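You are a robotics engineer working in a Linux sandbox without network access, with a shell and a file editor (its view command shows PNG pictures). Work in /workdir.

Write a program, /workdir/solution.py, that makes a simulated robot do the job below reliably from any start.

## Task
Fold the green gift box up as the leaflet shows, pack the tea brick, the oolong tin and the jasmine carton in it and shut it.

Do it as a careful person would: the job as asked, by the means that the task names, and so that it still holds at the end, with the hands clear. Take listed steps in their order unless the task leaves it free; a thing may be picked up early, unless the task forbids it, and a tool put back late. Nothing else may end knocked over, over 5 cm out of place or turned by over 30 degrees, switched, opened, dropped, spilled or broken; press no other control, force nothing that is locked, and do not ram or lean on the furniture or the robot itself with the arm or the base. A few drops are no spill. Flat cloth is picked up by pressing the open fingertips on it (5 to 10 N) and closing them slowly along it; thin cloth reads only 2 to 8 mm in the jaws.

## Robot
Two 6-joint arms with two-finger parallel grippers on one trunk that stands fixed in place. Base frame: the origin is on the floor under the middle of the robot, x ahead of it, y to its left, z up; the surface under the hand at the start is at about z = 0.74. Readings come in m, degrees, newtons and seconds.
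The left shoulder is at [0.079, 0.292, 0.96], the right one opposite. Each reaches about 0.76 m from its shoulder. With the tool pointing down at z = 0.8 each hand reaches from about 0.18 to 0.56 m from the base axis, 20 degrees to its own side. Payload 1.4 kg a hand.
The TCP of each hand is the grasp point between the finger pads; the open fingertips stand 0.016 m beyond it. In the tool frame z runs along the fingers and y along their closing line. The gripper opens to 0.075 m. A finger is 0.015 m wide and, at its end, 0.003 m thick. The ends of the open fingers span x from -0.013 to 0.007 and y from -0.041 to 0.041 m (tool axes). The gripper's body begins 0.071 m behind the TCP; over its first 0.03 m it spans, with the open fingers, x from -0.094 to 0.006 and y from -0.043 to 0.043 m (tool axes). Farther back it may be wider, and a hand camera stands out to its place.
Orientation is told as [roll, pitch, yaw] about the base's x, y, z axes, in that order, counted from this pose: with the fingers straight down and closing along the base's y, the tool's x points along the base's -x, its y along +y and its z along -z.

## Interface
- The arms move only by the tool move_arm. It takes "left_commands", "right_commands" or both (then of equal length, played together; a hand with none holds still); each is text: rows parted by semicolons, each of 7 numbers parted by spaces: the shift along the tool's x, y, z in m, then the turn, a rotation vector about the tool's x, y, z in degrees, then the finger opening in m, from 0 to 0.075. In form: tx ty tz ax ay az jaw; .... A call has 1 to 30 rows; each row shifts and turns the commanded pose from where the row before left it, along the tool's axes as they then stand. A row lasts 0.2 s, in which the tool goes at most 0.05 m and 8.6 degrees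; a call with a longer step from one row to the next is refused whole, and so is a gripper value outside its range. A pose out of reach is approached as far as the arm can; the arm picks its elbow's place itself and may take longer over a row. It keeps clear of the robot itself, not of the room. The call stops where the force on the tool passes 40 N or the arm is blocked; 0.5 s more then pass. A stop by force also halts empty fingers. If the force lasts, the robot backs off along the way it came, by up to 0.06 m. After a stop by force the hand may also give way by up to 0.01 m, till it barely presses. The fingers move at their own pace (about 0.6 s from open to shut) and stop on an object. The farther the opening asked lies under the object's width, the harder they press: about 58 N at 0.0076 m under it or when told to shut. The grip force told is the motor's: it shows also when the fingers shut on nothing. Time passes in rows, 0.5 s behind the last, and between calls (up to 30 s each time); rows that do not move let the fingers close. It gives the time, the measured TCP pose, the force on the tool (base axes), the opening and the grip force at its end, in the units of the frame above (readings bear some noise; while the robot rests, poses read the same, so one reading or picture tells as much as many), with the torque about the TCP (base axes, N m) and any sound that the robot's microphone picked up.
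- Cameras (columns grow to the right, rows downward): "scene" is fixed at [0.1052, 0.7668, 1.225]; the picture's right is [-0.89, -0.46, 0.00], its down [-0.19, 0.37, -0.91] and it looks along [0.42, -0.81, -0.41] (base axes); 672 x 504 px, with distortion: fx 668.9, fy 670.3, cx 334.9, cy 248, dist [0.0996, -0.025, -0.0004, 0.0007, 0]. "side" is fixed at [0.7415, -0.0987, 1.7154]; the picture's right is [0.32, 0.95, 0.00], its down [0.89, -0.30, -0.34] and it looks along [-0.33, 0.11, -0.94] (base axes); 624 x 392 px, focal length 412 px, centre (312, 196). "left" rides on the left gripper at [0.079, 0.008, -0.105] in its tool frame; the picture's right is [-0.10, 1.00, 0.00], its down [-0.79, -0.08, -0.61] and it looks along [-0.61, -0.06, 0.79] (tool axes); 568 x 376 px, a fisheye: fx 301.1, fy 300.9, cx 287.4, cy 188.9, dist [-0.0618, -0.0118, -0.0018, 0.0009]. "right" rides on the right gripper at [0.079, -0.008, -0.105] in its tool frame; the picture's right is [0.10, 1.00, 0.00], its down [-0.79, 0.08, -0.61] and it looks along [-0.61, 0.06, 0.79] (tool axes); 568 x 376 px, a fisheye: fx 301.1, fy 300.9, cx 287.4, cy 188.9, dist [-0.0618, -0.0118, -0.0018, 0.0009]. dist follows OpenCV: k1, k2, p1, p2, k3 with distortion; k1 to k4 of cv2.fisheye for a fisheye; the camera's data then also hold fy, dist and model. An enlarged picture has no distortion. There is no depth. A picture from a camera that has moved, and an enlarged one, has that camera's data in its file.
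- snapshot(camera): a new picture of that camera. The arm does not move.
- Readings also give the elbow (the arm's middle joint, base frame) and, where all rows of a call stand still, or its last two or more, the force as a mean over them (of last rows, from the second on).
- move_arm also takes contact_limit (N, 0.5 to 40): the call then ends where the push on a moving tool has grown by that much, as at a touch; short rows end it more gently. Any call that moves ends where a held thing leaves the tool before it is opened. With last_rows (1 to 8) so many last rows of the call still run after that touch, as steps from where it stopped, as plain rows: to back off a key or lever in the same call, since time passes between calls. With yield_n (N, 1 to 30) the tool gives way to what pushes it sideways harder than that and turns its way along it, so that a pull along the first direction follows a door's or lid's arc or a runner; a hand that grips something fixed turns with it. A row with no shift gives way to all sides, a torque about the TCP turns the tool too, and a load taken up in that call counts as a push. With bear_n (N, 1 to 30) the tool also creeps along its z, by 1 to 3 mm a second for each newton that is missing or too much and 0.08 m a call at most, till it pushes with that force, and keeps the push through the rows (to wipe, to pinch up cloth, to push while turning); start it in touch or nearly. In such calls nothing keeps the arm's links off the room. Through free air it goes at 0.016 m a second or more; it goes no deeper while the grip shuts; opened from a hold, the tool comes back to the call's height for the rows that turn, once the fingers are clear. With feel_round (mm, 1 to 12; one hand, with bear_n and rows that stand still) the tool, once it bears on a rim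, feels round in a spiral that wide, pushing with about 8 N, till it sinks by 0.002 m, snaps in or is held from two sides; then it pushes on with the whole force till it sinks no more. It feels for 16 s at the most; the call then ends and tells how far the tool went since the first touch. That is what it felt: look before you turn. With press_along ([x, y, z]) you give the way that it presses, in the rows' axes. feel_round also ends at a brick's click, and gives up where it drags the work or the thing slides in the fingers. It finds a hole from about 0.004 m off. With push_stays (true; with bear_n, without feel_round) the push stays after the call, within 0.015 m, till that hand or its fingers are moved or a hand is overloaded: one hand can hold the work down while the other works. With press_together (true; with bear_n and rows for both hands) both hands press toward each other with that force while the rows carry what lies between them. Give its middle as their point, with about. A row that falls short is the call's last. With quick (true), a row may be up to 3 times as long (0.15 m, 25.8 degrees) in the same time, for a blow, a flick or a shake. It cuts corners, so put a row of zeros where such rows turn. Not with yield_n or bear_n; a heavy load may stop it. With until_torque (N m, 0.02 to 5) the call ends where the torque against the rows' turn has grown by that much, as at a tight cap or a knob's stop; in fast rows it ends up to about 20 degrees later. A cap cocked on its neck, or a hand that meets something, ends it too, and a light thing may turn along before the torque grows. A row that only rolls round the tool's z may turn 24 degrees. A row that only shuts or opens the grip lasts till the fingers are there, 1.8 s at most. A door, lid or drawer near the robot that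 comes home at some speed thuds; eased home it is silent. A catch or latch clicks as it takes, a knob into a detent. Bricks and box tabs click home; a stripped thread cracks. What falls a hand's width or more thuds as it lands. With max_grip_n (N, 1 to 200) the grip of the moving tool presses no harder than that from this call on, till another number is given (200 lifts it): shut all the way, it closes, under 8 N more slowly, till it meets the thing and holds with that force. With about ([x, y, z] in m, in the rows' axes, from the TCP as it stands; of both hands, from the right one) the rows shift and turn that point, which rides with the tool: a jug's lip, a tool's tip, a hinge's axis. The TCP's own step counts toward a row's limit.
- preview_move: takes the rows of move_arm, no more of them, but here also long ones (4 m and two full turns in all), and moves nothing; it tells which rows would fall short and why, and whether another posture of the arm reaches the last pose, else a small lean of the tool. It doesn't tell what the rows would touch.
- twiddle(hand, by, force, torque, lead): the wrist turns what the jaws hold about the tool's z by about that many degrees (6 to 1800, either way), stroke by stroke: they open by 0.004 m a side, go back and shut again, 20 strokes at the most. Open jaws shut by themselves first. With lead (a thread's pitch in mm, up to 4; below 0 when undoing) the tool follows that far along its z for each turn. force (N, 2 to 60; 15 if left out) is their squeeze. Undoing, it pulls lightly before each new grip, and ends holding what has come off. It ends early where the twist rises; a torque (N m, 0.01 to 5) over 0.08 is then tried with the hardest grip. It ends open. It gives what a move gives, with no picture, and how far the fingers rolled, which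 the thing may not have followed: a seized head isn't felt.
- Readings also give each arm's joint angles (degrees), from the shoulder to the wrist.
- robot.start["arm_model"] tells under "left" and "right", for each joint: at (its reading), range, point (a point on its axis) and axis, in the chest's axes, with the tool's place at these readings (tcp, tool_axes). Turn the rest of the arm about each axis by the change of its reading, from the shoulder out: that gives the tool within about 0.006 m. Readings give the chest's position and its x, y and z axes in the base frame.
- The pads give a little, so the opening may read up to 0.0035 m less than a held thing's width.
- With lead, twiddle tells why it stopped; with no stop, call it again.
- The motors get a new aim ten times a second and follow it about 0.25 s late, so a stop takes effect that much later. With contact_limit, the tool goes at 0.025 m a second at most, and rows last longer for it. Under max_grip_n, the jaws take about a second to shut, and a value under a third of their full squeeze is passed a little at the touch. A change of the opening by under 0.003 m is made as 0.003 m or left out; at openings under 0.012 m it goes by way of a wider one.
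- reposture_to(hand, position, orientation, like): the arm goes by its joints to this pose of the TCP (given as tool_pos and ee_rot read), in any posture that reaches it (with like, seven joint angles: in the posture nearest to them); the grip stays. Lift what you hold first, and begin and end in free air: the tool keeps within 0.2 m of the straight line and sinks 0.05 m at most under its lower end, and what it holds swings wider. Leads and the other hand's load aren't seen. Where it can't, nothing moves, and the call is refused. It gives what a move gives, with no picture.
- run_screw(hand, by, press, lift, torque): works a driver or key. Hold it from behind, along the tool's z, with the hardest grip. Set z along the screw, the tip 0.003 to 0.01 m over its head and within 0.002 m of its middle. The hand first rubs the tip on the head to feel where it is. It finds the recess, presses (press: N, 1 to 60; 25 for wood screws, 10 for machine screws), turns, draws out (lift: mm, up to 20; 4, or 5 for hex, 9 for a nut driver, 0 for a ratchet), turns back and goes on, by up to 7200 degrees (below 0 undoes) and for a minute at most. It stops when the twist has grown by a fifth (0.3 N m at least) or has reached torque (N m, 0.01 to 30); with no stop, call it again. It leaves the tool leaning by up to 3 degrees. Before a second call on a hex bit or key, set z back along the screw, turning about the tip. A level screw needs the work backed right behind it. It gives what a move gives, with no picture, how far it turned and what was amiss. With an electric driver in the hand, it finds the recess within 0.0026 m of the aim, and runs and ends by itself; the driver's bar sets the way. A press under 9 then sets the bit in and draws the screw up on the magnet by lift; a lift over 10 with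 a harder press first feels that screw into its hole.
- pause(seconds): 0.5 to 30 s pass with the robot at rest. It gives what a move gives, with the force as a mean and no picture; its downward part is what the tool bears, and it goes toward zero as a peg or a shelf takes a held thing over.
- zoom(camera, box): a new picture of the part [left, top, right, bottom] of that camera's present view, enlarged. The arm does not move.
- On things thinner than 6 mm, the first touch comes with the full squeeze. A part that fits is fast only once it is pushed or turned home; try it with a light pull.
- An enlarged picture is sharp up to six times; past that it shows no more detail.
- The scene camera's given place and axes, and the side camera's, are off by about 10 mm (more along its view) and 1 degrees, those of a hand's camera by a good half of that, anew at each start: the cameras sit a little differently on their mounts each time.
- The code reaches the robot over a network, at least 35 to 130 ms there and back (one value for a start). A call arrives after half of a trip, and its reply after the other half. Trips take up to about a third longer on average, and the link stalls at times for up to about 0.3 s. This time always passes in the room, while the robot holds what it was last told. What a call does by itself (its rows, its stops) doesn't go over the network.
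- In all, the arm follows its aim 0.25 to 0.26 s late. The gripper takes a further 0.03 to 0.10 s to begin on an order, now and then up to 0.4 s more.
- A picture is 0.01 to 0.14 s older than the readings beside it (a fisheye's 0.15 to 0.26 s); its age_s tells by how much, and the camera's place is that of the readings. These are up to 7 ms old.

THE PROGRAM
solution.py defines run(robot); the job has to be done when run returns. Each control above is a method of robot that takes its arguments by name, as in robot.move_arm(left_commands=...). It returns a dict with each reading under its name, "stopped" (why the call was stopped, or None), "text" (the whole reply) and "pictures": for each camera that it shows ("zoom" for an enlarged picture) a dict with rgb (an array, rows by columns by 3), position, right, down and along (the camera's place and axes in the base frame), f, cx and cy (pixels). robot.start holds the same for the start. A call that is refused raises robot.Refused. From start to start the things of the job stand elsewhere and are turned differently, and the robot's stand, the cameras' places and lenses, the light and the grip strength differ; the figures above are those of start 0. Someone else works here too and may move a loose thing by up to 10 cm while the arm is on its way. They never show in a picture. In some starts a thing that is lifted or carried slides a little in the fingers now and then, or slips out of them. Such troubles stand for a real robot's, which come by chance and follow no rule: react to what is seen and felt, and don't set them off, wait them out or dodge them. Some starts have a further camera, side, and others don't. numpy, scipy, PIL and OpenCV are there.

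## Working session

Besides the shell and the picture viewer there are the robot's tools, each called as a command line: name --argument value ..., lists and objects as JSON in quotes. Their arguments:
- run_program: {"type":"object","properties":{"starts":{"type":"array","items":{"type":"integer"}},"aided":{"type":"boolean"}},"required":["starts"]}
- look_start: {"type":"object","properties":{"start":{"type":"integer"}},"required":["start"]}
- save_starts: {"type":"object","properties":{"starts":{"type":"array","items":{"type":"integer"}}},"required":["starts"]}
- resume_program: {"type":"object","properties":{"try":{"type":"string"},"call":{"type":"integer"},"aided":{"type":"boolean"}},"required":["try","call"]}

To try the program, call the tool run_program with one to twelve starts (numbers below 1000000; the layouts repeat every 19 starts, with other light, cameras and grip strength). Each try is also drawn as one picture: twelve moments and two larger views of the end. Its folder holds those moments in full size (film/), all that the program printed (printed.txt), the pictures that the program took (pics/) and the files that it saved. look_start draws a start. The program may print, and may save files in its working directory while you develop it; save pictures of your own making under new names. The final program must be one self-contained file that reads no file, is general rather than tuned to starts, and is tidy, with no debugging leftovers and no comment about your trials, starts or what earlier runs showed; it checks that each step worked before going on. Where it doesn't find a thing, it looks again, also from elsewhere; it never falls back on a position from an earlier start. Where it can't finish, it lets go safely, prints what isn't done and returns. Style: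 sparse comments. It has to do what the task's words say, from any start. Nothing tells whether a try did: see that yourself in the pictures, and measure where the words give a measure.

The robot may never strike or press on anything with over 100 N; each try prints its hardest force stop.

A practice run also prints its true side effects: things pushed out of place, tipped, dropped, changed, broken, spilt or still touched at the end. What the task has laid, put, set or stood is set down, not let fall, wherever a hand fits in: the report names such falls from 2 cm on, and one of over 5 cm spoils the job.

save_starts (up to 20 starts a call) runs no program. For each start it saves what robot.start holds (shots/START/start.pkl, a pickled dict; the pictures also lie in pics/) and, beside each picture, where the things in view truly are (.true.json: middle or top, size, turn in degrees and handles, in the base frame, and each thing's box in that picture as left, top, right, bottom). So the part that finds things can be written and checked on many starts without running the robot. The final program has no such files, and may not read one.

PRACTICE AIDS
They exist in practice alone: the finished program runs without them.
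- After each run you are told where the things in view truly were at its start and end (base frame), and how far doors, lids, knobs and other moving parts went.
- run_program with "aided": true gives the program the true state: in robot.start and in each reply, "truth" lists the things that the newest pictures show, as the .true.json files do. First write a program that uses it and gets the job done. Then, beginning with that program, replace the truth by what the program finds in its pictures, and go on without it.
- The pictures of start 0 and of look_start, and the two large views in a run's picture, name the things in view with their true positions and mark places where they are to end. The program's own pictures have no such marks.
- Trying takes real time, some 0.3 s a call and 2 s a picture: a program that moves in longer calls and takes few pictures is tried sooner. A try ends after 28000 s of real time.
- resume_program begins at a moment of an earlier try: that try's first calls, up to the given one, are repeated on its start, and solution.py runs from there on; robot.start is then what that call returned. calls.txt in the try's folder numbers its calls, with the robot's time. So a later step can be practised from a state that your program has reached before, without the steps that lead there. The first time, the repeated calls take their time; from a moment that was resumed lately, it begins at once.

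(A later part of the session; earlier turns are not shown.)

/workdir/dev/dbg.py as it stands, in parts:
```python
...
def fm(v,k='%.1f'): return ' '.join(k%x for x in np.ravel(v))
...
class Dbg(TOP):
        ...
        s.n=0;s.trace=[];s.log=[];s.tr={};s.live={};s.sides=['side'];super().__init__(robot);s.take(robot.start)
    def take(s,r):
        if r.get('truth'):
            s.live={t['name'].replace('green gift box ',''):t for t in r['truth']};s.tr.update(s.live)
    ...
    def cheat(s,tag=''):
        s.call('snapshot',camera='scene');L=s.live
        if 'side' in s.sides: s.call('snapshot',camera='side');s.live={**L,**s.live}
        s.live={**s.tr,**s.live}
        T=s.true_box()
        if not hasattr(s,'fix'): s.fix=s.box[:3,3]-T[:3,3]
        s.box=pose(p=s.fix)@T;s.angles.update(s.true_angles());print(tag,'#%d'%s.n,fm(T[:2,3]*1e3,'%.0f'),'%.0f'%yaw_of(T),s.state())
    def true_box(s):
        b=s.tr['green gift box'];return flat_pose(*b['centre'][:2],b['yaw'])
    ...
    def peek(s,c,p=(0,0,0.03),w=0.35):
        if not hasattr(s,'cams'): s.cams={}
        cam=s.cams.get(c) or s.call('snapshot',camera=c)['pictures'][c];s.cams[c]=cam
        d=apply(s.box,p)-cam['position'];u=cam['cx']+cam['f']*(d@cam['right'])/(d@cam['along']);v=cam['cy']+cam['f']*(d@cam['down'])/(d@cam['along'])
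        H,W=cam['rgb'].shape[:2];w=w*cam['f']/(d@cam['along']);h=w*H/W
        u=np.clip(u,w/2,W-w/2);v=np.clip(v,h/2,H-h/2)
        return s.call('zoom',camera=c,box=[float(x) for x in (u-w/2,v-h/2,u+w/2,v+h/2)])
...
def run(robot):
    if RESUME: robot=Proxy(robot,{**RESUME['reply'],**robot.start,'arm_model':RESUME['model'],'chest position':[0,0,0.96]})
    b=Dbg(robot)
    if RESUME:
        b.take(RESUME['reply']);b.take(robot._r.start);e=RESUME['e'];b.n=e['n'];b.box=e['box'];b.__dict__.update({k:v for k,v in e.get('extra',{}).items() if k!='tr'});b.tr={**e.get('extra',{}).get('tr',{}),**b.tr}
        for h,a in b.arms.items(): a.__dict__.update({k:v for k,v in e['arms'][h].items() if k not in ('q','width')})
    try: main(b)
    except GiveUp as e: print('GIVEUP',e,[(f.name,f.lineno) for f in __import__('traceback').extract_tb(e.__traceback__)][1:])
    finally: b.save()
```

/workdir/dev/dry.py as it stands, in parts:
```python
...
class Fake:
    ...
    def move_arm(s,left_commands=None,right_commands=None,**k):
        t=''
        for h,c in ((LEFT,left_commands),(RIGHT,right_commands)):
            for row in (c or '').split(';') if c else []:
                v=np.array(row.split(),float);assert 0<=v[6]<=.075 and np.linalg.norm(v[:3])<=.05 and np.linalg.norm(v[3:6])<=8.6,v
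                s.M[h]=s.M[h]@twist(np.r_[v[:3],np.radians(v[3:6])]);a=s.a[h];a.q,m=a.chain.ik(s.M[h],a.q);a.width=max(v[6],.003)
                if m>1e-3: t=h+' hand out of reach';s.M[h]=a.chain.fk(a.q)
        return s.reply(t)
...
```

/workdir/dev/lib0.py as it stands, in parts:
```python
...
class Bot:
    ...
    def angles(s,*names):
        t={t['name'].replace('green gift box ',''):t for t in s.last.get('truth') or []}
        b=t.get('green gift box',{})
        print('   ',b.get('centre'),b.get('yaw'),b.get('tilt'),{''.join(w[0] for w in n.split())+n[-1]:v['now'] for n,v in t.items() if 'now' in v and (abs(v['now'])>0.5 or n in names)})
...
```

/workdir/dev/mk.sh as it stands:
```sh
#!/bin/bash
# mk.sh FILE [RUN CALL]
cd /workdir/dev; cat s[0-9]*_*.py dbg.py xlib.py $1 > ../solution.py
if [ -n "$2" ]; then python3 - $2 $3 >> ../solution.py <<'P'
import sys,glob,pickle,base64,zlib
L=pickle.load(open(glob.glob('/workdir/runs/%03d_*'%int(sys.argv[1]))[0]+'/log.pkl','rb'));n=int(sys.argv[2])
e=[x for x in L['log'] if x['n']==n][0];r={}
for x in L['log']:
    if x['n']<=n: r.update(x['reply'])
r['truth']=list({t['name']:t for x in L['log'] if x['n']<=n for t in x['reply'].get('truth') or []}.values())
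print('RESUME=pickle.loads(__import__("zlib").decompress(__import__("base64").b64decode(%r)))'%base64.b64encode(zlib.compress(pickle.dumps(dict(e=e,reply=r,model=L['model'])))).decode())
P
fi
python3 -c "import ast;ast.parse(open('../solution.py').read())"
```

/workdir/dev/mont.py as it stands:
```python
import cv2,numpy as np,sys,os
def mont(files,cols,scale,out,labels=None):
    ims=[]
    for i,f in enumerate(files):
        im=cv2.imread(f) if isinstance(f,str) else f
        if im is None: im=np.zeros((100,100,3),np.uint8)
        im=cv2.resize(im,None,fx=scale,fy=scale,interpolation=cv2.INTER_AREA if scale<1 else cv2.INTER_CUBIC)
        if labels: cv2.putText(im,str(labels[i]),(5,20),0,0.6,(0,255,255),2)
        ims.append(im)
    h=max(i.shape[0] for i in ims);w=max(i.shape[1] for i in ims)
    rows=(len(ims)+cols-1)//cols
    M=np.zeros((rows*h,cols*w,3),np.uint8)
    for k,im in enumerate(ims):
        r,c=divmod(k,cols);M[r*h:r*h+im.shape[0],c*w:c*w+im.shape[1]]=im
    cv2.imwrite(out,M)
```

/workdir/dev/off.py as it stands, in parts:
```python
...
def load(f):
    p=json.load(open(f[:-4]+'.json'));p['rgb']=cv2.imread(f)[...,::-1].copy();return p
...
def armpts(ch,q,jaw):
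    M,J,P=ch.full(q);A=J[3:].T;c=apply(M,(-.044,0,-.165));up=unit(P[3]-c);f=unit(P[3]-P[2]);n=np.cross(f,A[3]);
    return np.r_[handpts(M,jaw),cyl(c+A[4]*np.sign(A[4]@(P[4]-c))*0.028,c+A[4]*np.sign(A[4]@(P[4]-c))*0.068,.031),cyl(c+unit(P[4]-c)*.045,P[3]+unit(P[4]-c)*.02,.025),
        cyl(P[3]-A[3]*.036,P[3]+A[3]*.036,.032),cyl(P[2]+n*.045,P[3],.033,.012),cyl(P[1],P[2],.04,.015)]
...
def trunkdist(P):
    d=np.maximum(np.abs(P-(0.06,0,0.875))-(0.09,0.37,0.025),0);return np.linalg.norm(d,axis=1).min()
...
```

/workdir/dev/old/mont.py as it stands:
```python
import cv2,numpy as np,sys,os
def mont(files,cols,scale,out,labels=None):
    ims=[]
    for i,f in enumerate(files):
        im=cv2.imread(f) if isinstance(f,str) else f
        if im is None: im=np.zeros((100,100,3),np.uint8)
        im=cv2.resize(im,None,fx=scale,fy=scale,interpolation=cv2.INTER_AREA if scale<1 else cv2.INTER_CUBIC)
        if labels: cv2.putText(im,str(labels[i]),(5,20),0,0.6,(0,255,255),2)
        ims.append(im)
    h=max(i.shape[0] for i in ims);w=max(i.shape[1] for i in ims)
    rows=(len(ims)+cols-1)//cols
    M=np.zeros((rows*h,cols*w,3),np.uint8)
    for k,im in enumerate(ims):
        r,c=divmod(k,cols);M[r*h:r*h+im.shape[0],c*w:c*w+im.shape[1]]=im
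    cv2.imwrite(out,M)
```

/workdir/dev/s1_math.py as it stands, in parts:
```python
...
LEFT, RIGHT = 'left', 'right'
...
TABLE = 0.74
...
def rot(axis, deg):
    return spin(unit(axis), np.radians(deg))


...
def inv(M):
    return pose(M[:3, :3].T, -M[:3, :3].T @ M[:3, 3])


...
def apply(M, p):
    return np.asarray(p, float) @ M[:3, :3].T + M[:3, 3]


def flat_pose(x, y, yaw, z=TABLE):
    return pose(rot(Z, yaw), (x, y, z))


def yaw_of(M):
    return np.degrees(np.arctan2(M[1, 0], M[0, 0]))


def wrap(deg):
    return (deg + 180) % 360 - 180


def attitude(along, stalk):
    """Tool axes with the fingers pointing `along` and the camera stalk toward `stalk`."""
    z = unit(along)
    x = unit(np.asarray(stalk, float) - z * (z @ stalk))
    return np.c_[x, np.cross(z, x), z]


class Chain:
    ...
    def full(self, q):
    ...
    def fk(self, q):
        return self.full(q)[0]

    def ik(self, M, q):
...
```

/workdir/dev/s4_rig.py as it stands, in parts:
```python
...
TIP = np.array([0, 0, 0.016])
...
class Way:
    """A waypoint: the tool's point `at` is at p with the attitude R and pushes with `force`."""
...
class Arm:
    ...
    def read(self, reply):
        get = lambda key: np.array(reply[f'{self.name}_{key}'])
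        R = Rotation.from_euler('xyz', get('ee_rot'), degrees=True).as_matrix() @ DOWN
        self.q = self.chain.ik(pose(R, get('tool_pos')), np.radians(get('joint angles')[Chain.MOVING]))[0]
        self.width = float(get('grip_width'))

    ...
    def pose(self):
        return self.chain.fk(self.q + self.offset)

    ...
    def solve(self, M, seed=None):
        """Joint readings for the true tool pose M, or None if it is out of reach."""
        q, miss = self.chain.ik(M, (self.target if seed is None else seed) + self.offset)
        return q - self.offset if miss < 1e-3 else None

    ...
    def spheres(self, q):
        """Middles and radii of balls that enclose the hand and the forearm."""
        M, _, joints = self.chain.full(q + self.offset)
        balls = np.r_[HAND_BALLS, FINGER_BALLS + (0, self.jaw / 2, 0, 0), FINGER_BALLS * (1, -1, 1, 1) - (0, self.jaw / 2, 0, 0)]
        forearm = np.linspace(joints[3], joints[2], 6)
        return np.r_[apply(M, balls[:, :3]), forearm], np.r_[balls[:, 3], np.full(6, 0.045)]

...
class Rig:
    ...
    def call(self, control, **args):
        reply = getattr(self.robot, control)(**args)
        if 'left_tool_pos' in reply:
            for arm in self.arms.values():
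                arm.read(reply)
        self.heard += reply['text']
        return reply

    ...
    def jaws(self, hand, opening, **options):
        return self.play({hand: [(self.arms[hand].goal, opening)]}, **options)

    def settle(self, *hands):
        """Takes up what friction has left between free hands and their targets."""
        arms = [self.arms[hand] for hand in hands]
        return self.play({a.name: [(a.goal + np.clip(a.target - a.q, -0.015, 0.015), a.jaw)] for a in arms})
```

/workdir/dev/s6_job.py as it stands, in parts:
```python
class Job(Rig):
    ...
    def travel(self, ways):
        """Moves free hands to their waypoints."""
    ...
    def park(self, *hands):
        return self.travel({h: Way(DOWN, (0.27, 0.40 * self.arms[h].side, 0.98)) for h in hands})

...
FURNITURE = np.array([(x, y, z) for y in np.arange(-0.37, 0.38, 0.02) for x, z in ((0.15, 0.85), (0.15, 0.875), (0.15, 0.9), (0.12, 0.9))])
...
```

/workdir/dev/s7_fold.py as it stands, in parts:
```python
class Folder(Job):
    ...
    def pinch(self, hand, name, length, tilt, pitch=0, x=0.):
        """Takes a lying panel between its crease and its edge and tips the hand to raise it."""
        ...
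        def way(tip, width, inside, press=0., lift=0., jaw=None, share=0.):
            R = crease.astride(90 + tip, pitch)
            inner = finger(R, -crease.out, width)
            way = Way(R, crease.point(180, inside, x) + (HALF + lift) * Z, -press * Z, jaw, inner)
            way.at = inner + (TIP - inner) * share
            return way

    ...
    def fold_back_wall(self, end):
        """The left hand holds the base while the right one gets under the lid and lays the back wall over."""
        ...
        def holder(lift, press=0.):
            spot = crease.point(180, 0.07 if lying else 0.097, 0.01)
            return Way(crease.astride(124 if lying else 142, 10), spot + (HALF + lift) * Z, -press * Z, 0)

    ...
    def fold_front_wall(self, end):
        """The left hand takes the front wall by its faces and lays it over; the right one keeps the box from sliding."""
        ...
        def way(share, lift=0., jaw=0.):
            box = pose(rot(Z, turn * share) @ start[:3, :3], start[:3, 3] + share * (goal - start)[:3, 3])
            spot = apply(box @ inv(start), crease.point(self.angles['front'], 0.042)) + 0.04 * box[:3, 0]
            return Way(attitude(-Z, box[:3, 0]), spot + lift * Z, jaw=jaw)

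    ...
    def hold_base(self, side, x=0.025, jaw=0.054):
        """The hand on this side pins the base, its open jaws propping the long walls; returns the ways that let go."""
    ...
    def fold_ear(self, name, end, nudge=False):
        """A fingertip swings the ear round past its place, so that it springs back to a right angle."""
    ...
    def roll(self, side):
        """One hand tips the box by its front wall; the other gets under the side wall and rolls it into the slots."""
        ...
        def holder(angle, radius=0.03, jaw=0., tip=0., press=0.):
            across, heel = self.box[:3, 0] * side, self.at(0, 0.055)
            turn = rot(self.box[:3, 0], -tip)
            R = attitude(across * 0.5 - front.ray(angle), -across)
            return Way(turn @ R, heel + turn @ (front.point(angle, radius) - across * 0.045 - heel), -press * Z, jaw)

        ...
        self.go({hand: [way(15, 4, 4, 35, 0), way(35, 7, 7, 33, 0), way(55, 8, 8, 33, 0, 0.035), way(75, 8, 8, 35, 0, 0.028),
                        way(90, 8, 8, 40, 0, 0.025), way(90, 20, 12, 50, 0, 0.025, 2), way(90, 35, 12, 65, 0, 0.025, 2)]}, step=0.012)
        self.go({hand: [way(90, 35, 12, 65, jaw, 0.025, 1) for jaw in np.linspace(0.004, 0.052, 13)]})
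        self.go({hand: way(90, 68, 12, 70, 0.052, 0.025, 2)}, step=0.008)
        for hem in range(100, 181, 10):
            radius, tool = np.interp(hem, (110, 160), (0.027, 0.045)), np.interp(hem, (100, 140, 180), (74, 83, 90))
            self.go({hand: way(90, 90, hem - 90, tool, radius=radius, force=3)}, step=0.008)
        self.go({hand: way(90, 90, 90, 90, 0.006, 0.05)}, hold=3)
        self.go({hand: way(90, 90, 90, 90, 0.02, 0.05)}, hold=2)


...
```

View /workdir/view/maps.png

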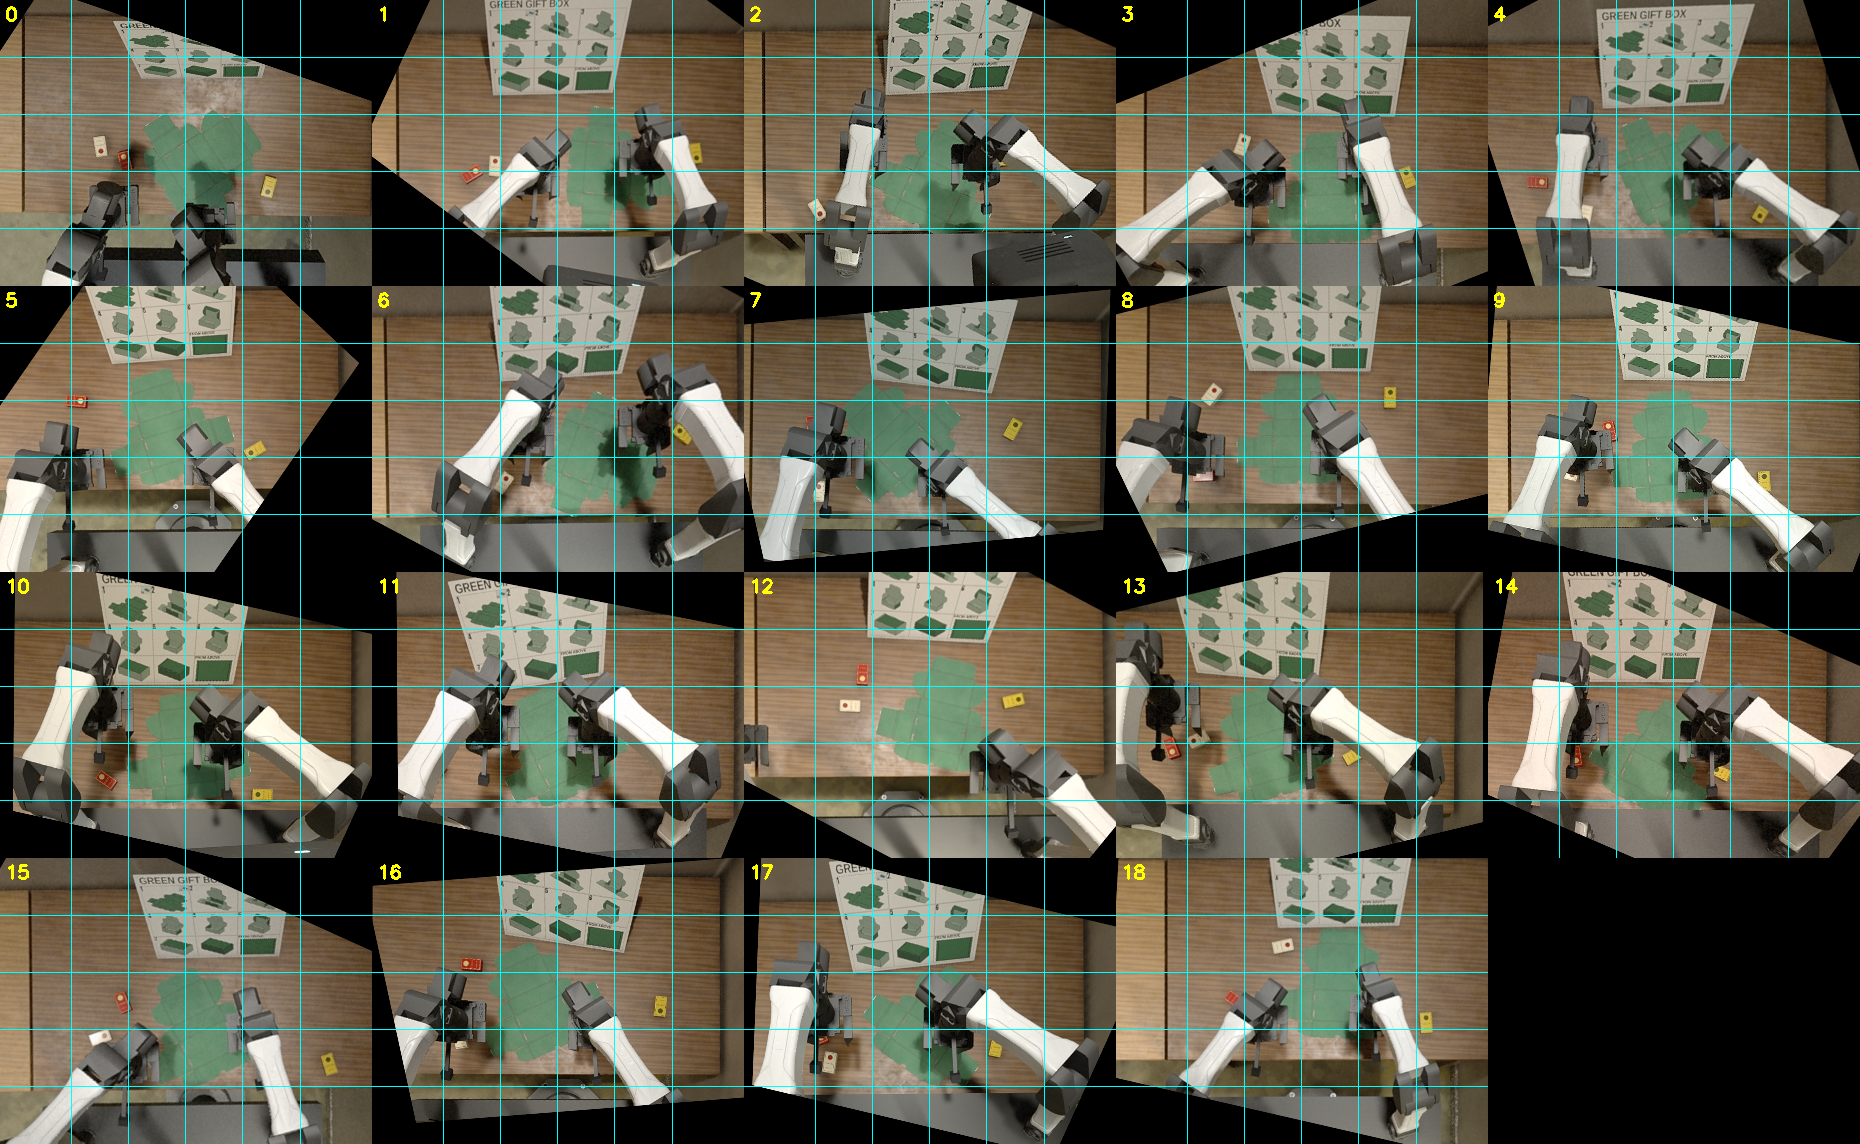

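```bash
cd /workdir/dev; cat > t11.py <<'E'
from off import *
def truth(i):
    T={}
    for f in glob.glob(f'/workdir/shots/{i}/pics/*.true.json'):
        d=json.load(open(f));d=d if isinstance(d,list) else d.get('things',d)
        for t in d: T[t['name']]=t
    return T
if __name__=='__main__':
  for i in range(19):
    T=truth(i);b=T['green gift box'];o='%2d box %s %4.0f |'%(i,fm(b['centre'][:2],'%.2f'),b['yaw'])
    for n in ('tea brick','oolong tin','jasmine carton'):
        if n not in T: o+=' %s ?'%n[0];continue
        t=T[n];a=ARMS[LEFT if t['centre'][1]>b['centre'][1] else RIGHT];o+=' %s %s %4.0f '%(n[0],fm(t['centre'][:2],'%5.2f'),(t['yaw']+180)%180-90)
        L=rot(Z,t['yaw'])@Y
        if L[0]>0: L=-L
        for s in (L,-L):
            for p in (0,15,30,45):
                w=Way(attitude(-Z-s*np.tan(np.radians(p)),s),np.r_[t['centre'][:2],TABLE+.008]);q,m=a.chain.ik(w.pose,a.chain.rest)
                mar=np.degrees(np.minimum(q-a.chain.limits[:,0],a.chain.limits[:,1]-q)).min()
                o+='.' if m>1e-3 else 'T' if trunkdist((lambda P:P[np.linalg.norm(P[:,:2]-(.07,.3*a.side),axis=1)>.11])(armpts(a.chain,q,.075)))<.05 else 'o' if mar<4 else '#'
            o+=' '
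    print(o,[n for n in T if 'green' not in n and n not in ('tea brick','oolong tin','jasmine carton')])
  print(np.degrees(ARMS[LEFT].chain.limits).round())
E
python3 t11.py
```

```text
 0 box 0.40 0.00 -146 | t  0.49  0.31    9 #### ....  o  0.44  0.22   14 #### ....  j  0.35 -0.28  -15 #### ....  []
 1 box 0.42 -0.17  175 | t  0.42  0.20   -4 #### ....  o  0.40  0.28  -59 #### o...  j  0.46 -0.50    7 #### ....  []
 2 box 0.31 0.01 -115 | t  0.27  0.40   31 TTT. ....  o  0.30  0.26    4 TTT. ....  j  0.43 -0.25  -87 ###o ####  []
 3 box 0.28 -0.10  -87 | t  0.50  0.20  -20 #### ....  o  0.39  0.18  -79 #### o...  j  0.39 -0.37   21 #### ....  []
 4 box 0.37 0.06 -157 | t  0.24  0.31  -11 TT.. ....  o  0.36  0.47   87 #### o...  j  0.26 -0.30  -31 TTT. ....  []
 5 box 0.45 0.05  -73 | t  0.38  0.36  -80 #### ####  o  0.60  0.38   85 ..T# ....  j  0.43 -0.23  -60 #### ##..  []
 6 box 0.41 -0.10  159 | t  0.31  0.18  -35 #TTT ....  o  0.49  0.21  -36 #### ....  j  0.47 -0.43   52 #### ##..  []
 7 box 0.43 0.09  -45 | t  0.29  0.39    3 TTTT ....  o  0.52  0.42    6 #### ....  j  0.51 -0.27  -29 #### ....  []
 8 box 0.43 0.01  -89 | t  0.62  0.31  -37 ..## ....  o  0.34  0.34  -88 ###. ####  j  0.61 -0.30   -1 .### ....  []
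 9 box 0.36 0.01  -86 | t  0.35  0.38   74 #### #...  o  0.49  0.23   13 #### ....  j  0.32 -0.30    4 #TTT ....  []
10 box 0.32 -0.01  -83 | t  0.54  0.24  -46 #### ....  o  0.28  0.28   56 #TTT T...  j  0.23 -0.26   88 TTTT TT..  []
11 box 0.33 -0.01  -64 | t  0.44  0.24   31 #### ....  o  0.32  0.44   45 ###T ....  j  0.37 -0.31   73 #### ##o.  []
12 box 0.44 -0.05 -104 | t  0.54  0.26   88 #### ####  o  0.65  0.22   -3 ..## ....  j  0.55 -0.30  -77 #### ###.  ['red lantern pane']
13 box 0.31 0.11  -73 | t  0.40  0.36  -63 #### ##..  o  0.37  0.45   20 #### ....  j  0.34 -0.18  -60 #### ###.  []
14 box 0.30 0.09 -116 | t  0.46  0.31  -14 #### ....  o  0.36  0.35    9 ###T ....  j  0.31 -0.15   63 #### ....  []
15 box 0.35 -0.08  -64 | t  0.38  0.29  -71 #### ##..  o  0.50  0.22   22 #### ....  j  0.28 -0.49   16 #### o...  []
16 box 0.44 0.03  -65 | t  0.37  0.32   10 #### ....  o  0.62  0.28   86 .... ....  j  0.48 -0.37   -5 #### ....  []
17 box 0.36 0.03 -125 | t  0.28  0.35  -10 TTT. ....  o  0.38  0.38   22 #### ....  j  0.33 -0.22  -13 #TTT ....  []
18 box 0.48 -0.12  -92 | t  0.68  0.08  -78 .... ....  o  0.50  0.24   53 #### o...  j  0.42 -0.41    4 #### ....  []
[[-148.  173.]
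 [ -88.  118.]
 [   2.  175.]
 [ -88.   88.]
 [   2.  178.]
 [-118.  118.]]
```

```bash
cd /workdir/dev; cat > x9.py <<'E'
def main(b):
    b.park(LEFT,RIGHT)
    for y in (0.18,0.3,0.45):
      for name,R in (('toward p0',attitude(-Z,-X)),('toward p-20',attitude(-Z-X*.36,-X)),('toward p30',attitude(-Z+X*.58,-X)),('own',attitude(-Z,Y)),('own lean',attitude(-Z-X*.45,Y)),('opp',attitude(-Z,-Y)),('diag',attitude(-Z,Y-X))):
        a=b.arms[LEFT];w=Way(R,(0.33,y,TABLE+0.035))
        if a.solve(w.pose,a.chain.rest) is None: print(y,name,'unreach');continue
        ok=b.travel({LEFT:Way(R,(0.38,y,TABLE+0.06))});M=a.chain.fk(a.goal)
        d=M[:3,:3].T@(-X*0.007);e=M[:3,:3].T@(-Z*0.05)
        r=b.call('preview_move',left_commands=';'.join(['%f %f %f 0 0 0 0.075'%tuple(e)]+['%f %f %f 0 0 0 0.075'%tuple(d)]*29))
        print('P',y,name,ok,fm(apply(M,TIP),'%.3f'),r['text'][:420].replace('\n',' / '))
E
./mk.sh x9.py 45 259
```

```text
(no output)
```

resume_program --try "045_start1" --call 259 --aided true

```text
start 1: the program ran to its end; ended at 551 s after 43 calls; force stops 0; side effects: none; picture: runs/052_start1/film.png
truly, at the start (base frame, m): green gift box middle [0.416, -0.169, 0.741], turned 175.0 degrees; tea brick middle [0.422, 0.198, 0.75], turned -94.0 degrees; green gift box inside top [0.415, -0.173, 0.743], turned 175.0 degrees; oolong tin middle [0.396, 0.279, 0.751], turned -149.0 degrees; jasmine carton middle [0.462, -0.5, 0.751], turned 97.0 degrees; green gift box right back ear middle [0.296, -0.241, 0.741], turned to 0.0 degrees (shut 90.0, open 0.0); green gift box right outer wall middle [0.294, -0.159, 0.741], turned to -0.0 degrees (shut 90.0, open 0.0); green gift box back wall middle [0.409, -0.252, 0.741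], turned to -0.0 degrees (shut 90.0, open 0.0); green gift box right lid wing middle [0.299, -0.325, 0.741], turned to 0.0 degrees (shut 90.0, open 0.0); green gift box right wall top middle [0.261, -0.156, 0.741], turned to 0.0 degrees (shut 90.0, open 0.0); green gift box right inner wall middle [0.23, -0.153, 0.741], turned to 0.0 degrees (shut 90.0, open 0.0); green gift box lid middle [0.402, -0.333, 0.741], turned to -0.0 degrees (shut 90.0, open 0.0); green gift box right front ear middle [0.309, -0.078, 0.741], turned to -0.0 degrees (shut 90.0, open 0.0); green gift box front wall middle [0.423, -0.087, 0.741], turned to 0.0 degrees (shut 90.0, open 0.0); green gift box tuck flap middle [0.395, -0.41, 0.741], turned to -0.0 degrees (shut 90.0, open 0.0); green gift box left back ear middle [0.522, -0.26, 0.741], turned to 0.0 degrees (shut 90.0, open 0.0)
truly, at the end (base frame, m): green gift box middle [0.373, 0.004, 0.741], turned -91.0 degrees; tea brick middle [0.304, 0.248, 0.75], turned -135.0 degrees; green gift box inside top [0.377, 0.004, 0.743], turned -91.0 degrees; oolong tin middle [0.396, 0.279, 0.751], turned -149.0 degrees; jasmine carton middle [0.462, -0.5, 0.751], turned 97.0 degrees; green gift box left inner wall middle [0.376, 0.191, 0.742], turned to -0.0 degrees (shut 90.0, open 0.0); green gift box left wall top middle [0.376, 0.159, 0.742], turned to -0.0 degrees (shut 90.0, open 0.0); green gift box left outer wall middle [0.375, 0.127, 0.742], turned to 0.0 degrees (shut 90.0, open 0.0); green gift box right inner wall middle [0.369, -0.182, 0.742], turned to -0.0 degrees (shut 90.0, open 0.0); green gift box left lid wing middle [0.453, 0.106, 0.85], turned to 0.1 degrees (shut 90.0, open 0.0); green gift box left back ear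 middle [0.411, 0.095, 0.773], turned to 85.4 degrees (shut 90.0, open 0.0); green gift box left front ear middle [0.337, 0.095, 0.774], turned to 89.8 degrees (shut 90.0, open 0.0); green gift box right wall top middle [0.37, -0.151, 0.742], turned to -0.0 degrees (shut 90.0, open 0.0); green gift box right lid wing middle [0.449, -0.1, 0.85], turned to 0.2 degrees (shut 90.0, open 0.0); red lantern pane middle [0.355, 0.832, 0.808], turned -90.0 degrees; green gift box right front ear middle [0.333, -0.087, 0.774], turned to 83.6 degrees (shut 90.0, open 0.0)
truly, parts that move: green gift box right back ear turns from 90 (shut) to 0 (open) degrees: 0 at the start, 0 to 87.5 on the way, 87.5 at the end; green gift box right outer wall turns from 90 (shut) to 0 (open) degrees: -0 at the start, -0 to 0.1 on the way, 0.1 at the end; green gift box back wall turns from 90 (shut) to 0 (open) degrees: -0 at the start, -0 to 78.1 on the way, 78 at the end; green gift box right lid wing turns from 90 (shut) to 0 (open) degrees: 0 at the start, 0 to 0.2 on the way, 0.2 at the end; green gift box right wall top turns from 90 (shut) to 0 (open) degrees: 0 at the start, 0 to 0 on the way, -0 at the end; green gift box right inner wall turns from 90 (shut) to 0 (open) degrees: 0 at the start, 0 to 0 on the way, -0 at the end; green gift box lid turns from 90 (shut) to 0 (open) degrees: -0 at the start, -1 to -0 on the way, -1 at the end; green gift box right front ear turns from 90 (shut) to 0 (open) degrees: -0 at the start, -0 to 83.6 on the way, 83.6 at the end
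here; it does with the tool turned by [-11.0, 10.0, 0.0] degrees about the base axes)
P 0.3 toward p-20 True 0.377 0.303 0.807 every row is in reach
P 0.3 toward p30 True 0.376 0.303 0.801 left hand would fall short: row 10, 11, 12, 13, 14, 15, 16, 17, 18, 19, 20, 21, 22, 23, 24, 25, 26, 27, 28, 29, 30 (row 10: the arm would meet the robot's body; short by 0.007 m and 0.0 degrees; no clear posture reaches the last pose from here)
P 0.3 own True 0.375 0.304 0.804 left hand would fall short: row 27, 28, 29, 30 (row 27: the arm would meet the robot's body; short by 0.007 m and 0.0 degrees; no clear posture reaches the last pose from here; it does with the tool turned by [-1.0, 30.0, 0.0] degrees about the base axes)
P 0.3 own lean True 0.376 0.304 0.806 every row is in reach
P 0.3 opp True 0.377 0.303 0.804 left hand would fall short: row 26, 27, 28, 29, 30 (row 26: the arm would meet the robot's body; short by 0.003 m and 0.0 degrees; no clear posture reaches the last pose from here; it does with the tool turned by [-1.0, 30.0, 0.0] degrees about the base axes)
P 0.3 diag True 0.375 0.304 0.804 left hand would fall short: row 28, 29, 30 (row 28: the arm would meet the robot's body; short by 0.004 m and 0.0 degrees; no clear posture reaches the last pose from here; it does with the tool turned by [0.0, 15.0, 0.0] degrees about the base axes)
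P 0.45 toward p0 True 0.374 0.451 0.805 every row is in reach
P 0.45 toward p-20 True 0.375 0.452 0.807 every row is in reach
P 0.45 toward p30 True 0.375 0.451 0.802 left hand would fall short: row 25, 26, 27, 28, 29, 30 (row 25: the arm would meet the robot's body; short by 0.007 m and 0.0 degrees; no clear posture reaches the last pose from here; it does with the tool turned by [-26.0, -1.0, -15.0] degrees about the base axes)
P 0.45 own True 0.374 0.452 0.804 left hand would fall short: row 21, 23, 25, 27, 29 (row 21: joint 6 at its end (1 is at the shoulder); short by 0.008 m and 0.0 degrees; no clear posture reaches the last pose from here; it does with the tool turned by [-1.0, 30.0, 0.0] degrees about the base axes)
P 0.45 own lean True 0.374 0.453 0.806 every row is in reach
P 0.45 opp True 0.375 0.452 0.805 every row is in reach
P 0.45 diag True 0.374 0.452 0.804 left hand would fall short: row 28, 29, 30 (row 28: the arm would meet the robot's body; short by 0.006 m and 0.0 degrees; no clear posture reaches the last pose from here; it does with the tool turned by [-11.0, 10.0, 0.0] degrees about the base axes)
```

```bash
cd /workdir/dev; grep -E '^P|unreach' ../runs/052*/printed.txt | sed -E 's/left hand would fall short: row ([0-9]+)[0-9, ]*/first \1 /' | cut -c1-130
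```

```text
P 0.18 toward p0 True 0.377 0.184 0.805 every row is in reach
P 0.18 toward p-20 True 0.378 0.184 0.807 every row is in reach
P 0.18 toward p30 True 0.378 0.185 0.802 first 10 (row 10: the arm would meet the robot's body; short by 0.005 m and 0.0 degrees; 
P 0.18 own True 0.377 0.186 0.804 first 27 (row 27: the arm would meet the robot's body; short by 0.007 m and 0.0 degrees; no clea
P 0.18 own lean True 0.377 0.185 0.807 every row is in reach
P 0.18 opp True 0.378 0.185 0.804 first 27 (row 27: the arm would meet the robot's body; short by 0.007 m and 0.0 degrees; no clea
P 0.18 diag True 0.377 0.185 0.805 first 29 (row 29: the arm would meet the robot's body; short by 0.007 m and 0.0 degrees; no cle
P 0.3 toward p0 True 0.376 0.303 0.805 first 27 (row 27: the arm would meet the robot's body; short by 0.007 m and 0.0 degrees; no
P 0.3 toward p-20 True 0.377 0.303 0.807 every row is in reach
P 0.3 toward p30 True 0.376 0.303 0.801 first 10 (row 10: the arm would meet the robot's body; short by 0.007 m and 0.0 degrees; n
P 0.3 own True 0.375 0.304 0.804 first 27 (row 27: the arm would meet the robot's body; short by 0.007 m and 0.0 degrees; no clear
P 0.3 own lean True 0.376 0.304 0.806 every row is in reach
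P 0.3 opp True 0.377 0.303 0.804 first 26 (row 26: the arm would meet the robot's body; short by 0.003 m and 0.0 degrees; no clear
P 0.3 diag True 0.375 0.304 0.804 first 28 (row 28: the arm would meet the robot's body; short by 0.004 m and 0.0 degrees; no clea
P 0.45 toward p0 True 0.374 0.451 0.805 every row is in reach
P 0.45 toward p-20 True 0.375 0.452 0.807 every row is in reach
P 0.45 toward p30 True 0.375 0.451 0.802 first 25 (row 25: the arm would meet the robot's body; short by 0.007 m and 0.0 degrees; 
P 0.45 own True 0.374 0.452 0.804 first 21 (row 21: joint 6 at its end (1 is at the shoulder); short by 0.008 m and 0.0 degrees; n
P 0.45 own lean True 0.374 0.453 0.806 every row is in reach
P 0.45 opp True 0.375 0.452 0.805 every row is in reach
P 0.45 diag True 0.374 0.452 0.804 first 28 (row 28: the arm would meet the robot's body; short by 0.006 m and 0.0 degrees; no cle
```

```bash
cd /workdir/dev; cat > t12.py <<'E'
from t8 import *
im=np.full((500,700,3),255,np.uint8)
px=lambda P:np.c_[350-P[:,1]*600,500-(P[:,0]-0.1)*600].astype(int)
LOW=[];ALL=[]
class O(Off):
    def go(s,ways,**k):
        for h,w in ways.items():
            for x in (w if isinstance(w,list) else [w]):
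                a=s.arms[h]
                if x.jaw is None: x.jaw=a.jaw
                a.jaw=x.jaw;q,m=a.chain.ik(x.pose,a.chain.rest);a.q=a.goal=q;P=armpts(a.chain,q,x.jaw);LOW.append(P[P[:,2]<TABLE+.035]);ALL.append(P)
        return True
    travel=go
    def sweep(s,hand,crease,start,end,way,*a,**k):
        s.go({hand:[way(t) for t in np.linspace(start,end,5)]});return end
def paint(c,tag):
    P=np.concatenate(LOW);A=np.concatenate(ALL);print(tag,'low y %.2f %.2f x %.2f %.2f | xmax %.2f at z %.2f y %.2f'%(P[:,1].min(),P[:,1].max(),P[:,0].min(),P[:,0].max(),*A[A[:,0].argmax()][[0,2,1]]))
    for u in px(P[::3]): cv2.circle(im,tuple(u),1,c,-1)
    LOW.clear();ALL.clear()
o=O(flat_pose(.385,0,180),{})
o.pinch(RIGHT,'tuck',.051,25,10);paint((255,0,0),'tuck');o.fold_back_wall(160);o.angles['back']=70;o.fold_back_wall(160);paint((0,0,255),'back');o.angles['front']=22;o.fold_front_wall(160);paint((0,160,0),'front')
ang={'front':90,'back':80}
for s in (-1,1): ang['front ear',s]=-20;ang['back ear',s]=-25
o=O(flat_pose(.38,0,-90),ang)
for s in (1,-1): o.hold_base(-s);o.fold_ear(('back ear',s),152);o.fold_ear(('front ear',s),152)
paint((200,0,200),'ears');o.roll(1);o.roll(-1);paint((0,150,200),'roll')
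for v in np.arange(-.5,.6,.1): cv2.line(im,(int(350-v*600),0),(int(350-v*600),500),(180,180,180))
for v in np.arange(.1,.9,.1): cv2.line(im,(0,int(500-(v-.1)*600)),(700,int(500-(v-.1)*600)),(180,180,180))
cv2.imwrite('/workdir/view/a.png',im)
E
python3 t12.py
```

```text
tuck low y -0.29 -0.18 x 0.37 0.42 | xmax 0.47 at z 0.92 y -0.17
back low y -0.39 0.15 x 0.37 0.48 | xmax 0.48 at z 0.93 y -0.43
front low y -0.19 0.20 x 0.36 0.48 | xmax 0.49 at z 0.87 y -0.24
ears low y -0.27 0.27 x 0.26 0.58 | xmax 0.64 at z 0.94 y 0.27
roll low y -0.34 0.34 x 0.31 0.42 | xmax 0.59 at z 0.94 y -0.26
```

```bash
cd /workdir/dev; python3 - <<'E'
s=open('s7_fold.py').read()
s=s.replace("""        self.go({hand: way(90, 90, 90, 90, 0.02, 0.05)}, hold=2)
""","""        self.go({hand: way(90, 90, 90, 90, 0.03, 0.05)}, hold=2)
        self.go({hand: way(90, 90, 90, 90, 0.03, 0.05, lift=0.09), other: holder(90)}, step=0.015)
        self.go({other: [holder(90, jaw=0.035)] * 3 + [holder(90, 0.11, 0.035)]}, step=0.02)
""")
open('s7_fold.py','w').write(s)
E
cat > s8_pack.py <<'E'
class Packer(Folder):
    def grip(self, item, pitch, lift=0., jaw=None, press=0.):
        """The fingers on the long sides of an item, the wrist drawn back along it by pitch."""
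        R = item[:3, :3] @ attitude((0, np.tan(np.radians(pitch)), -1), -Y)
        return Way(R, apply(item, (0, -0.008, 0.008 + lift)), -press * Z, jaw)

    def ease(self, hand, way):
        """How easily the hand gets there: the least of its joints' slack and its room, as a share of enough."""
        arm = self.arms[hand]
        q = arm.solve(way.pose, arm.chain.rest)
        if q is None:
            return -1
        middles, radii = arm.spheres(q)
        room = (cKDTree(FURNITURE).query(middles)[0] - radii).min()
        return min(np.abs(q[:, None] - arm.chain.limits).min() / 0.15, room / 0.03, 1)

    def take(self, hand, item, pitch):
        arm = self.arms[hand]
        self.travel({hand: self.grip(item, pitch, 0.06, 0.068)})
        self.go({hand: self.grip(item, pitch)}, step=0.02)
        self.settle(hand)
        self.jaws(hand, 0, max_grip_n=35)
        self.carrying = 0.033 < arm.width < 0.044
        return self.carrying

    def release(self, hand, place, pitch, opening):
        self.carrying = False
        self.go({hand: self.grip(place, pitch, jaw=opening)}, hold=3, max_grip_n=200)
        self.go({hand: self.grip(place, pitch, 0.09)}, step=0.02)

    def shift(self, hand, item, spot):
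        """Carries an item low over the table to the spot."""
        options = [(item @ pose(rot(Z, flip)), pitch) for flip in (0, 180) for pitch in (15, 30, 0, 45, -20)]
        item, pitch = max(options, key=lambda o: min(self.ease(hand, self.grip(M, o[1])) for M in (o[0], spot)))
        if self.take(hand, item, pitch):
            turn = wrap(yaw_of(spot) - yaw_of(item))
            track = [flat_pose(*(item + u * (spot - item))[:2, 3], yaw_of(item) + u * turn) for u in np.linspace(0, 1, 4)]
            self.go({hand: [self.grip(M, pitch, 0.035) for M in track]})
            self.go({hand: self.grip(spot, pitch, press=2)}, step=0.012)
            self.release(hand, spot, pitch, 0.06)

    def pack(self, hand, item, lowered, slid):
        """Lowers an item into the box at x = lowered and slides it along the floor."""
        item = max((item, item @ pose(rot(Z, 180))), key=lambda M: M[0, 1])
        inside = lambda x: self.box @ pose(p=(x, -0.002, 0.003))
        if self.take(hand, item, 30):
            beside = inside(-0.19 * self.arms[hand].side) @ pose(p=-0.01 * Y)
            self.go({hand: [self.grip(item, 30, 0.03), self.grip(beside, 30, 0.08), self.grip(inside(lowered), 30, 0.075)]})
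            self.settle(hand)
            self.go({hand: self.grip(inside(lowered), 30, 0.003)}, step=0.012)
            self.go({hand: [self.grip(inside(slid), 30, 0.002), self.grip(inside(slid), 30, press=2)]}, step=0.008)
            self.release(hand, inside(slid), 30, 0.048)


E
cat >> dbg.py <<'E'
def titem(b,n):
    t=b.tr[n];return flat_pose(*(np.array(t['centre'])+getattr(b,'fix',np.zeros(3)))[:2],t['yaw'])
def items(b):
    for n in ('tea brick','oolong tin','jasmine carton'):
        t=b.tr[n];print(n,fm(t['centre'],'%.3f'),t['yaw'],'tilt',t['tilt'],'in box',fm(1e3*apply(inv(b.true_box()),t['centre']),'%.0f'))
E
cat > x8.py <<'E'
def main(b):
    b.cheat()
    for h in b.arms: b.arms[h].jaw=b.arms[h].jaw
    r,l=b.arms[RIGHT],b.arms[LEFT]
    b.jaws(RIGHT,0.03);M=r.chain.fk(r.target+r.offset)
    b.go({RIGHT:Way(M[:3,:3],apply(M,TIP)+0.09*Z)},step=.015);M=l.chain.fk(l.target+l.offset)
    b.go({LEFT:Way(M[:3,:3],apply(M,TIP))});b.jaws(LEFT,0.035);b.go({LEFT:Way(M[:3,:3],apply(M,TIP)+0.08*Z)})
    b.park(LEFT,RIGHT);b.cheat('parked');items(b)
    b.shift(LEFT,titem(b,'oolong tin'),flat_pose(0.47,0.41,-90))
    b.shift(LEFT,titem(b,'tea brick'),flat_pose(0.37,0.41,-90))
    b.park(LEFT);b.cheat('shifted');items(b)
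    b.roll(-1);print([l for l in b.heard.split('\n') if 'heard' in l]);b.park(LEFT,RIGHT);b.cheat('rolled');b.peek('scene');b.peek('side')
E
./mk.sh x8.py 51 289; python3 dry.py 88
```

```text
dry: 6 lines []Traceback (most recent call last):
  File "/workdir/dev/dry.py", line 36, in <module>
    with contextlib.redirect_stdout(buf): G['run'](Fake())
                                          ~~~~~~~~^^^^^^^^
  File "<string>", line 1008, in run
  File "<string>", line 1024, in main
  File "<string>", line 925, in shift
TypeError: Dbg.take() takes 2 positional arguments but 4 were given
```

resume_program --try "051_start1" --call 289 --aided true

```text
start 1: the program crashed; ended at 547 s after 10 calls; force stops 0; side effects: none; picture: runs/053_start1/film.png
truly, at the start (base frame, m): green gift box middle [0.416, -0.169, 0.741], turned 175.0 degrees; tea brick middle [0.422, 0.198, 0.75], turned -94.0 degrees; green gift box inside top [0.415, -0.173, 0.743], turned 175.0 degrees; oolong tin middle [0.396, 0.279, 0.751], turned -149.0 degrees; jasmine carton middle [0.462, -0.5, 0.751], turned 97.0 degrees; green gift box right back ear middle [0.296, -0.241, 0.741], turned to 0.0 degrees (shut 90.0, open 0.0); green gift box right outer wall middle [0.294, -0.159, 0.741], turned to -0.0 degrees (shut 90.0, open 0.0); green gift box back wall middle [0.409, -0.252, 0.741], turned to -0.0 degrees (shut 90.0, open 0.0); green gift box right lid wing middle [0.299, -0.325, 0.741], turned to 0.0 degrees (shut 90.0, open 0.0); green gift box right wall top middle [0.261, -0.156, 0.741], turned to 0.0 degrees (shut 90.0, open 0.0); green gift box right inner wall middle [0.23, -0.153, 0.741], turned to 0.0 degrees (shut 90.0, open 0.0); green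 gift box lid middle [0.402, -0.333, 0.741], turned to -0.0 degrees (shut 90.0, open 0.0); green gift box right front ear middle [0.309, -0.078, 0.741], turned to -0.0 degrees (shut 90.0, open 0.0); green gift box front wall middle [0.423, -0.087, 0.741], turned to 0.0 degrees (shut 90.0, open 0.0); green gift box tuck flap middle [0.395, -0.41, 0.741], turned to -0.0 degrees (shut 90.0, open 0.0); green gift box left back ear middle [0.522, -0.26, 0.741], turned to 0.0 degrees (shut 90.0, open 0.0)
truly, at the end (base frame, m): green gift box middle [0.372, 0.006, 0.741], turned -89.0 degrees; tea brick middle [0.301, 0.25, 0.75], turned -138.0 degrees; green gift box inside top [0.376, 0.006, 0.743], turned -89.0 degrees; oolong tin middle [0.396, 0.279, 0.751], turned -149.0 degrees; jasmine carton middle [0.462, -0.5, 0.751], turned 97.0 degrees; green gift box left inner wall middle [0.369, 0.193, 0.742], turned to -0.0 degrees (shut 90.0, open 0.0); green gift box left lid wing middle [0.427, 0.11, 0.853], turned to 0.2 degrees (shut 90.0, open 0.0); green gift box left wall top middle [0.37, 0.161, 0.742], turned to -0.0 degrees (shut 90.0, open 0.0); green gift box right lid wing middle [0.431, -0.096, 0.853], turned to 1.3 degrees (shut 90.0, open 0.0); green gift box right wall top middle [0.374, -0.084, 0.8], turned to 82.2 degrees (shut 90.0, open 0.0); green gift box left front ear middle [0.34, 0.095, 0.769], turned to 89.7 degrees (shut 90.0, open 0.0); green gift box left outer wall middle [0.37, 0.128, 0.742], turned to 0.3 degrees (shut 90.0, open 0.0); green gift box right front ear middle [0.343, -0.085, 0.769], turned to 89.5 degrees (shut 90.0, open 0.0); green gift box right outer wall middle [0.374, -0.088, 0.771], turned to 89.6 degrees (shut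 90.0, open 0.0); green gift box left back ear middle [0.402, 0.098, 0.77], turned to 85.3 degrees (shut 90.0, open 0.0); green gift box right inner wall middle [0.374, -0.08, 0.772], turned to 97.1 degrees (shut 90.0, open 0.0)
truly, parts that move: green gift box right back ear turns from 90 (shut) to 0 (open) degrees: 0 at the start, 0 to 90.1 on the way, 89.5 at the end; green gift box right outer wall turns from 90 (shut) to 0 (open) degrees: -0 at the start, -0 to 90.4 on the way, 89.6 at the end; green gift box back wall turns from 90 (shut) to 0 (open) degrees: -0 at the start, -0 to 88.1 on the way, 88.1 at the end; green gift box right lid wing turns from 90 (shut) to 0 (open) degrees: 0 at the start, 0 to 1.4 on the way, 1.3 at the end; green gift box right wall top turns from 90 (shut) to 0 (open) degrees: 0 at the start, 0 to 98.7 on the way, 82.2 at the end; green gift box right inner wall turns from 90 (shut) to 0 (open) degrees: 0 at the start, 0 to 99.3 on the way, 97.1 at the end; green gift box lid turns from 90 (shut) to 0 (open) degrees: -0 at the start, -0 to 1 on the way, 0.7 at the end; green gift box right front ear turns from 90 (shut) to 0 (open) degrees: -0 at the start, -0 to 90.1 on the way, 89.5 at the end
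 #291 373 6 -89 back=88 front=90 Lbe=85 Lfe=90 Rbe=90 Rfe=90 Rinn=97 Rout=90 Rtop=82 tuck=10
parked #299 372 6 -89 back=88 front=90 Lbe=85 Lfe=90 Rbe=90 Rfe=90 Rinn=97 Rout=90 Rtop=82 tuck=10
tea brick 0.301 0.250 0.750 -138.0 tilt 0 in box -245 -67 10
oolong tin 0.396 0.279 0.751 -149.0 tilt 0 in box -273 29 11
jasmine carton 0.462 -0.500 0.751 97.0 tilt 0 in box 507 81 11
Traceback (most recent call last):
  File "solution.py", line 1008, in run
    try: main(b)
         ~~~~^^^
  File "solution.py", line 1024, in main
    b.shift(LEFT,titem(b,'oolong tin'),flat_pose(0.47,0.41,-90))
    ~~~~~~~^^^^^^^^^^^^^^^^^^^^^^^^^^^^^^^^^^^^^^^^^^^^^^^^^^^^^
  File "solution.py", line 925, in shift
    if self.take(hand, item, pitch):
       ~~~~~~~~~^^^^^^^^^^^^^^^^^^^
TypeError: Dbg.take() takes 2 positional arguments but 4 were given
```

```bash
cd /workdir/dev; sed -i 's/s\.take(/s.absorb(/g; s/def take(s,r)/def absorb(s,r)/; s/b\.take(R/b.absorb(R/; s/b\.take(robot/b.absorb(robot/' dbg.py; sed -i 's/a.width=max(v\[6\],.003)/a.width=max(v[6],.039 if k.get("max_grip_n")==35 else .003)/' dry.py; ./mk.sh x8.py 51 289; python3 dry.py 88
```

```text
dry: 12 lines []
```

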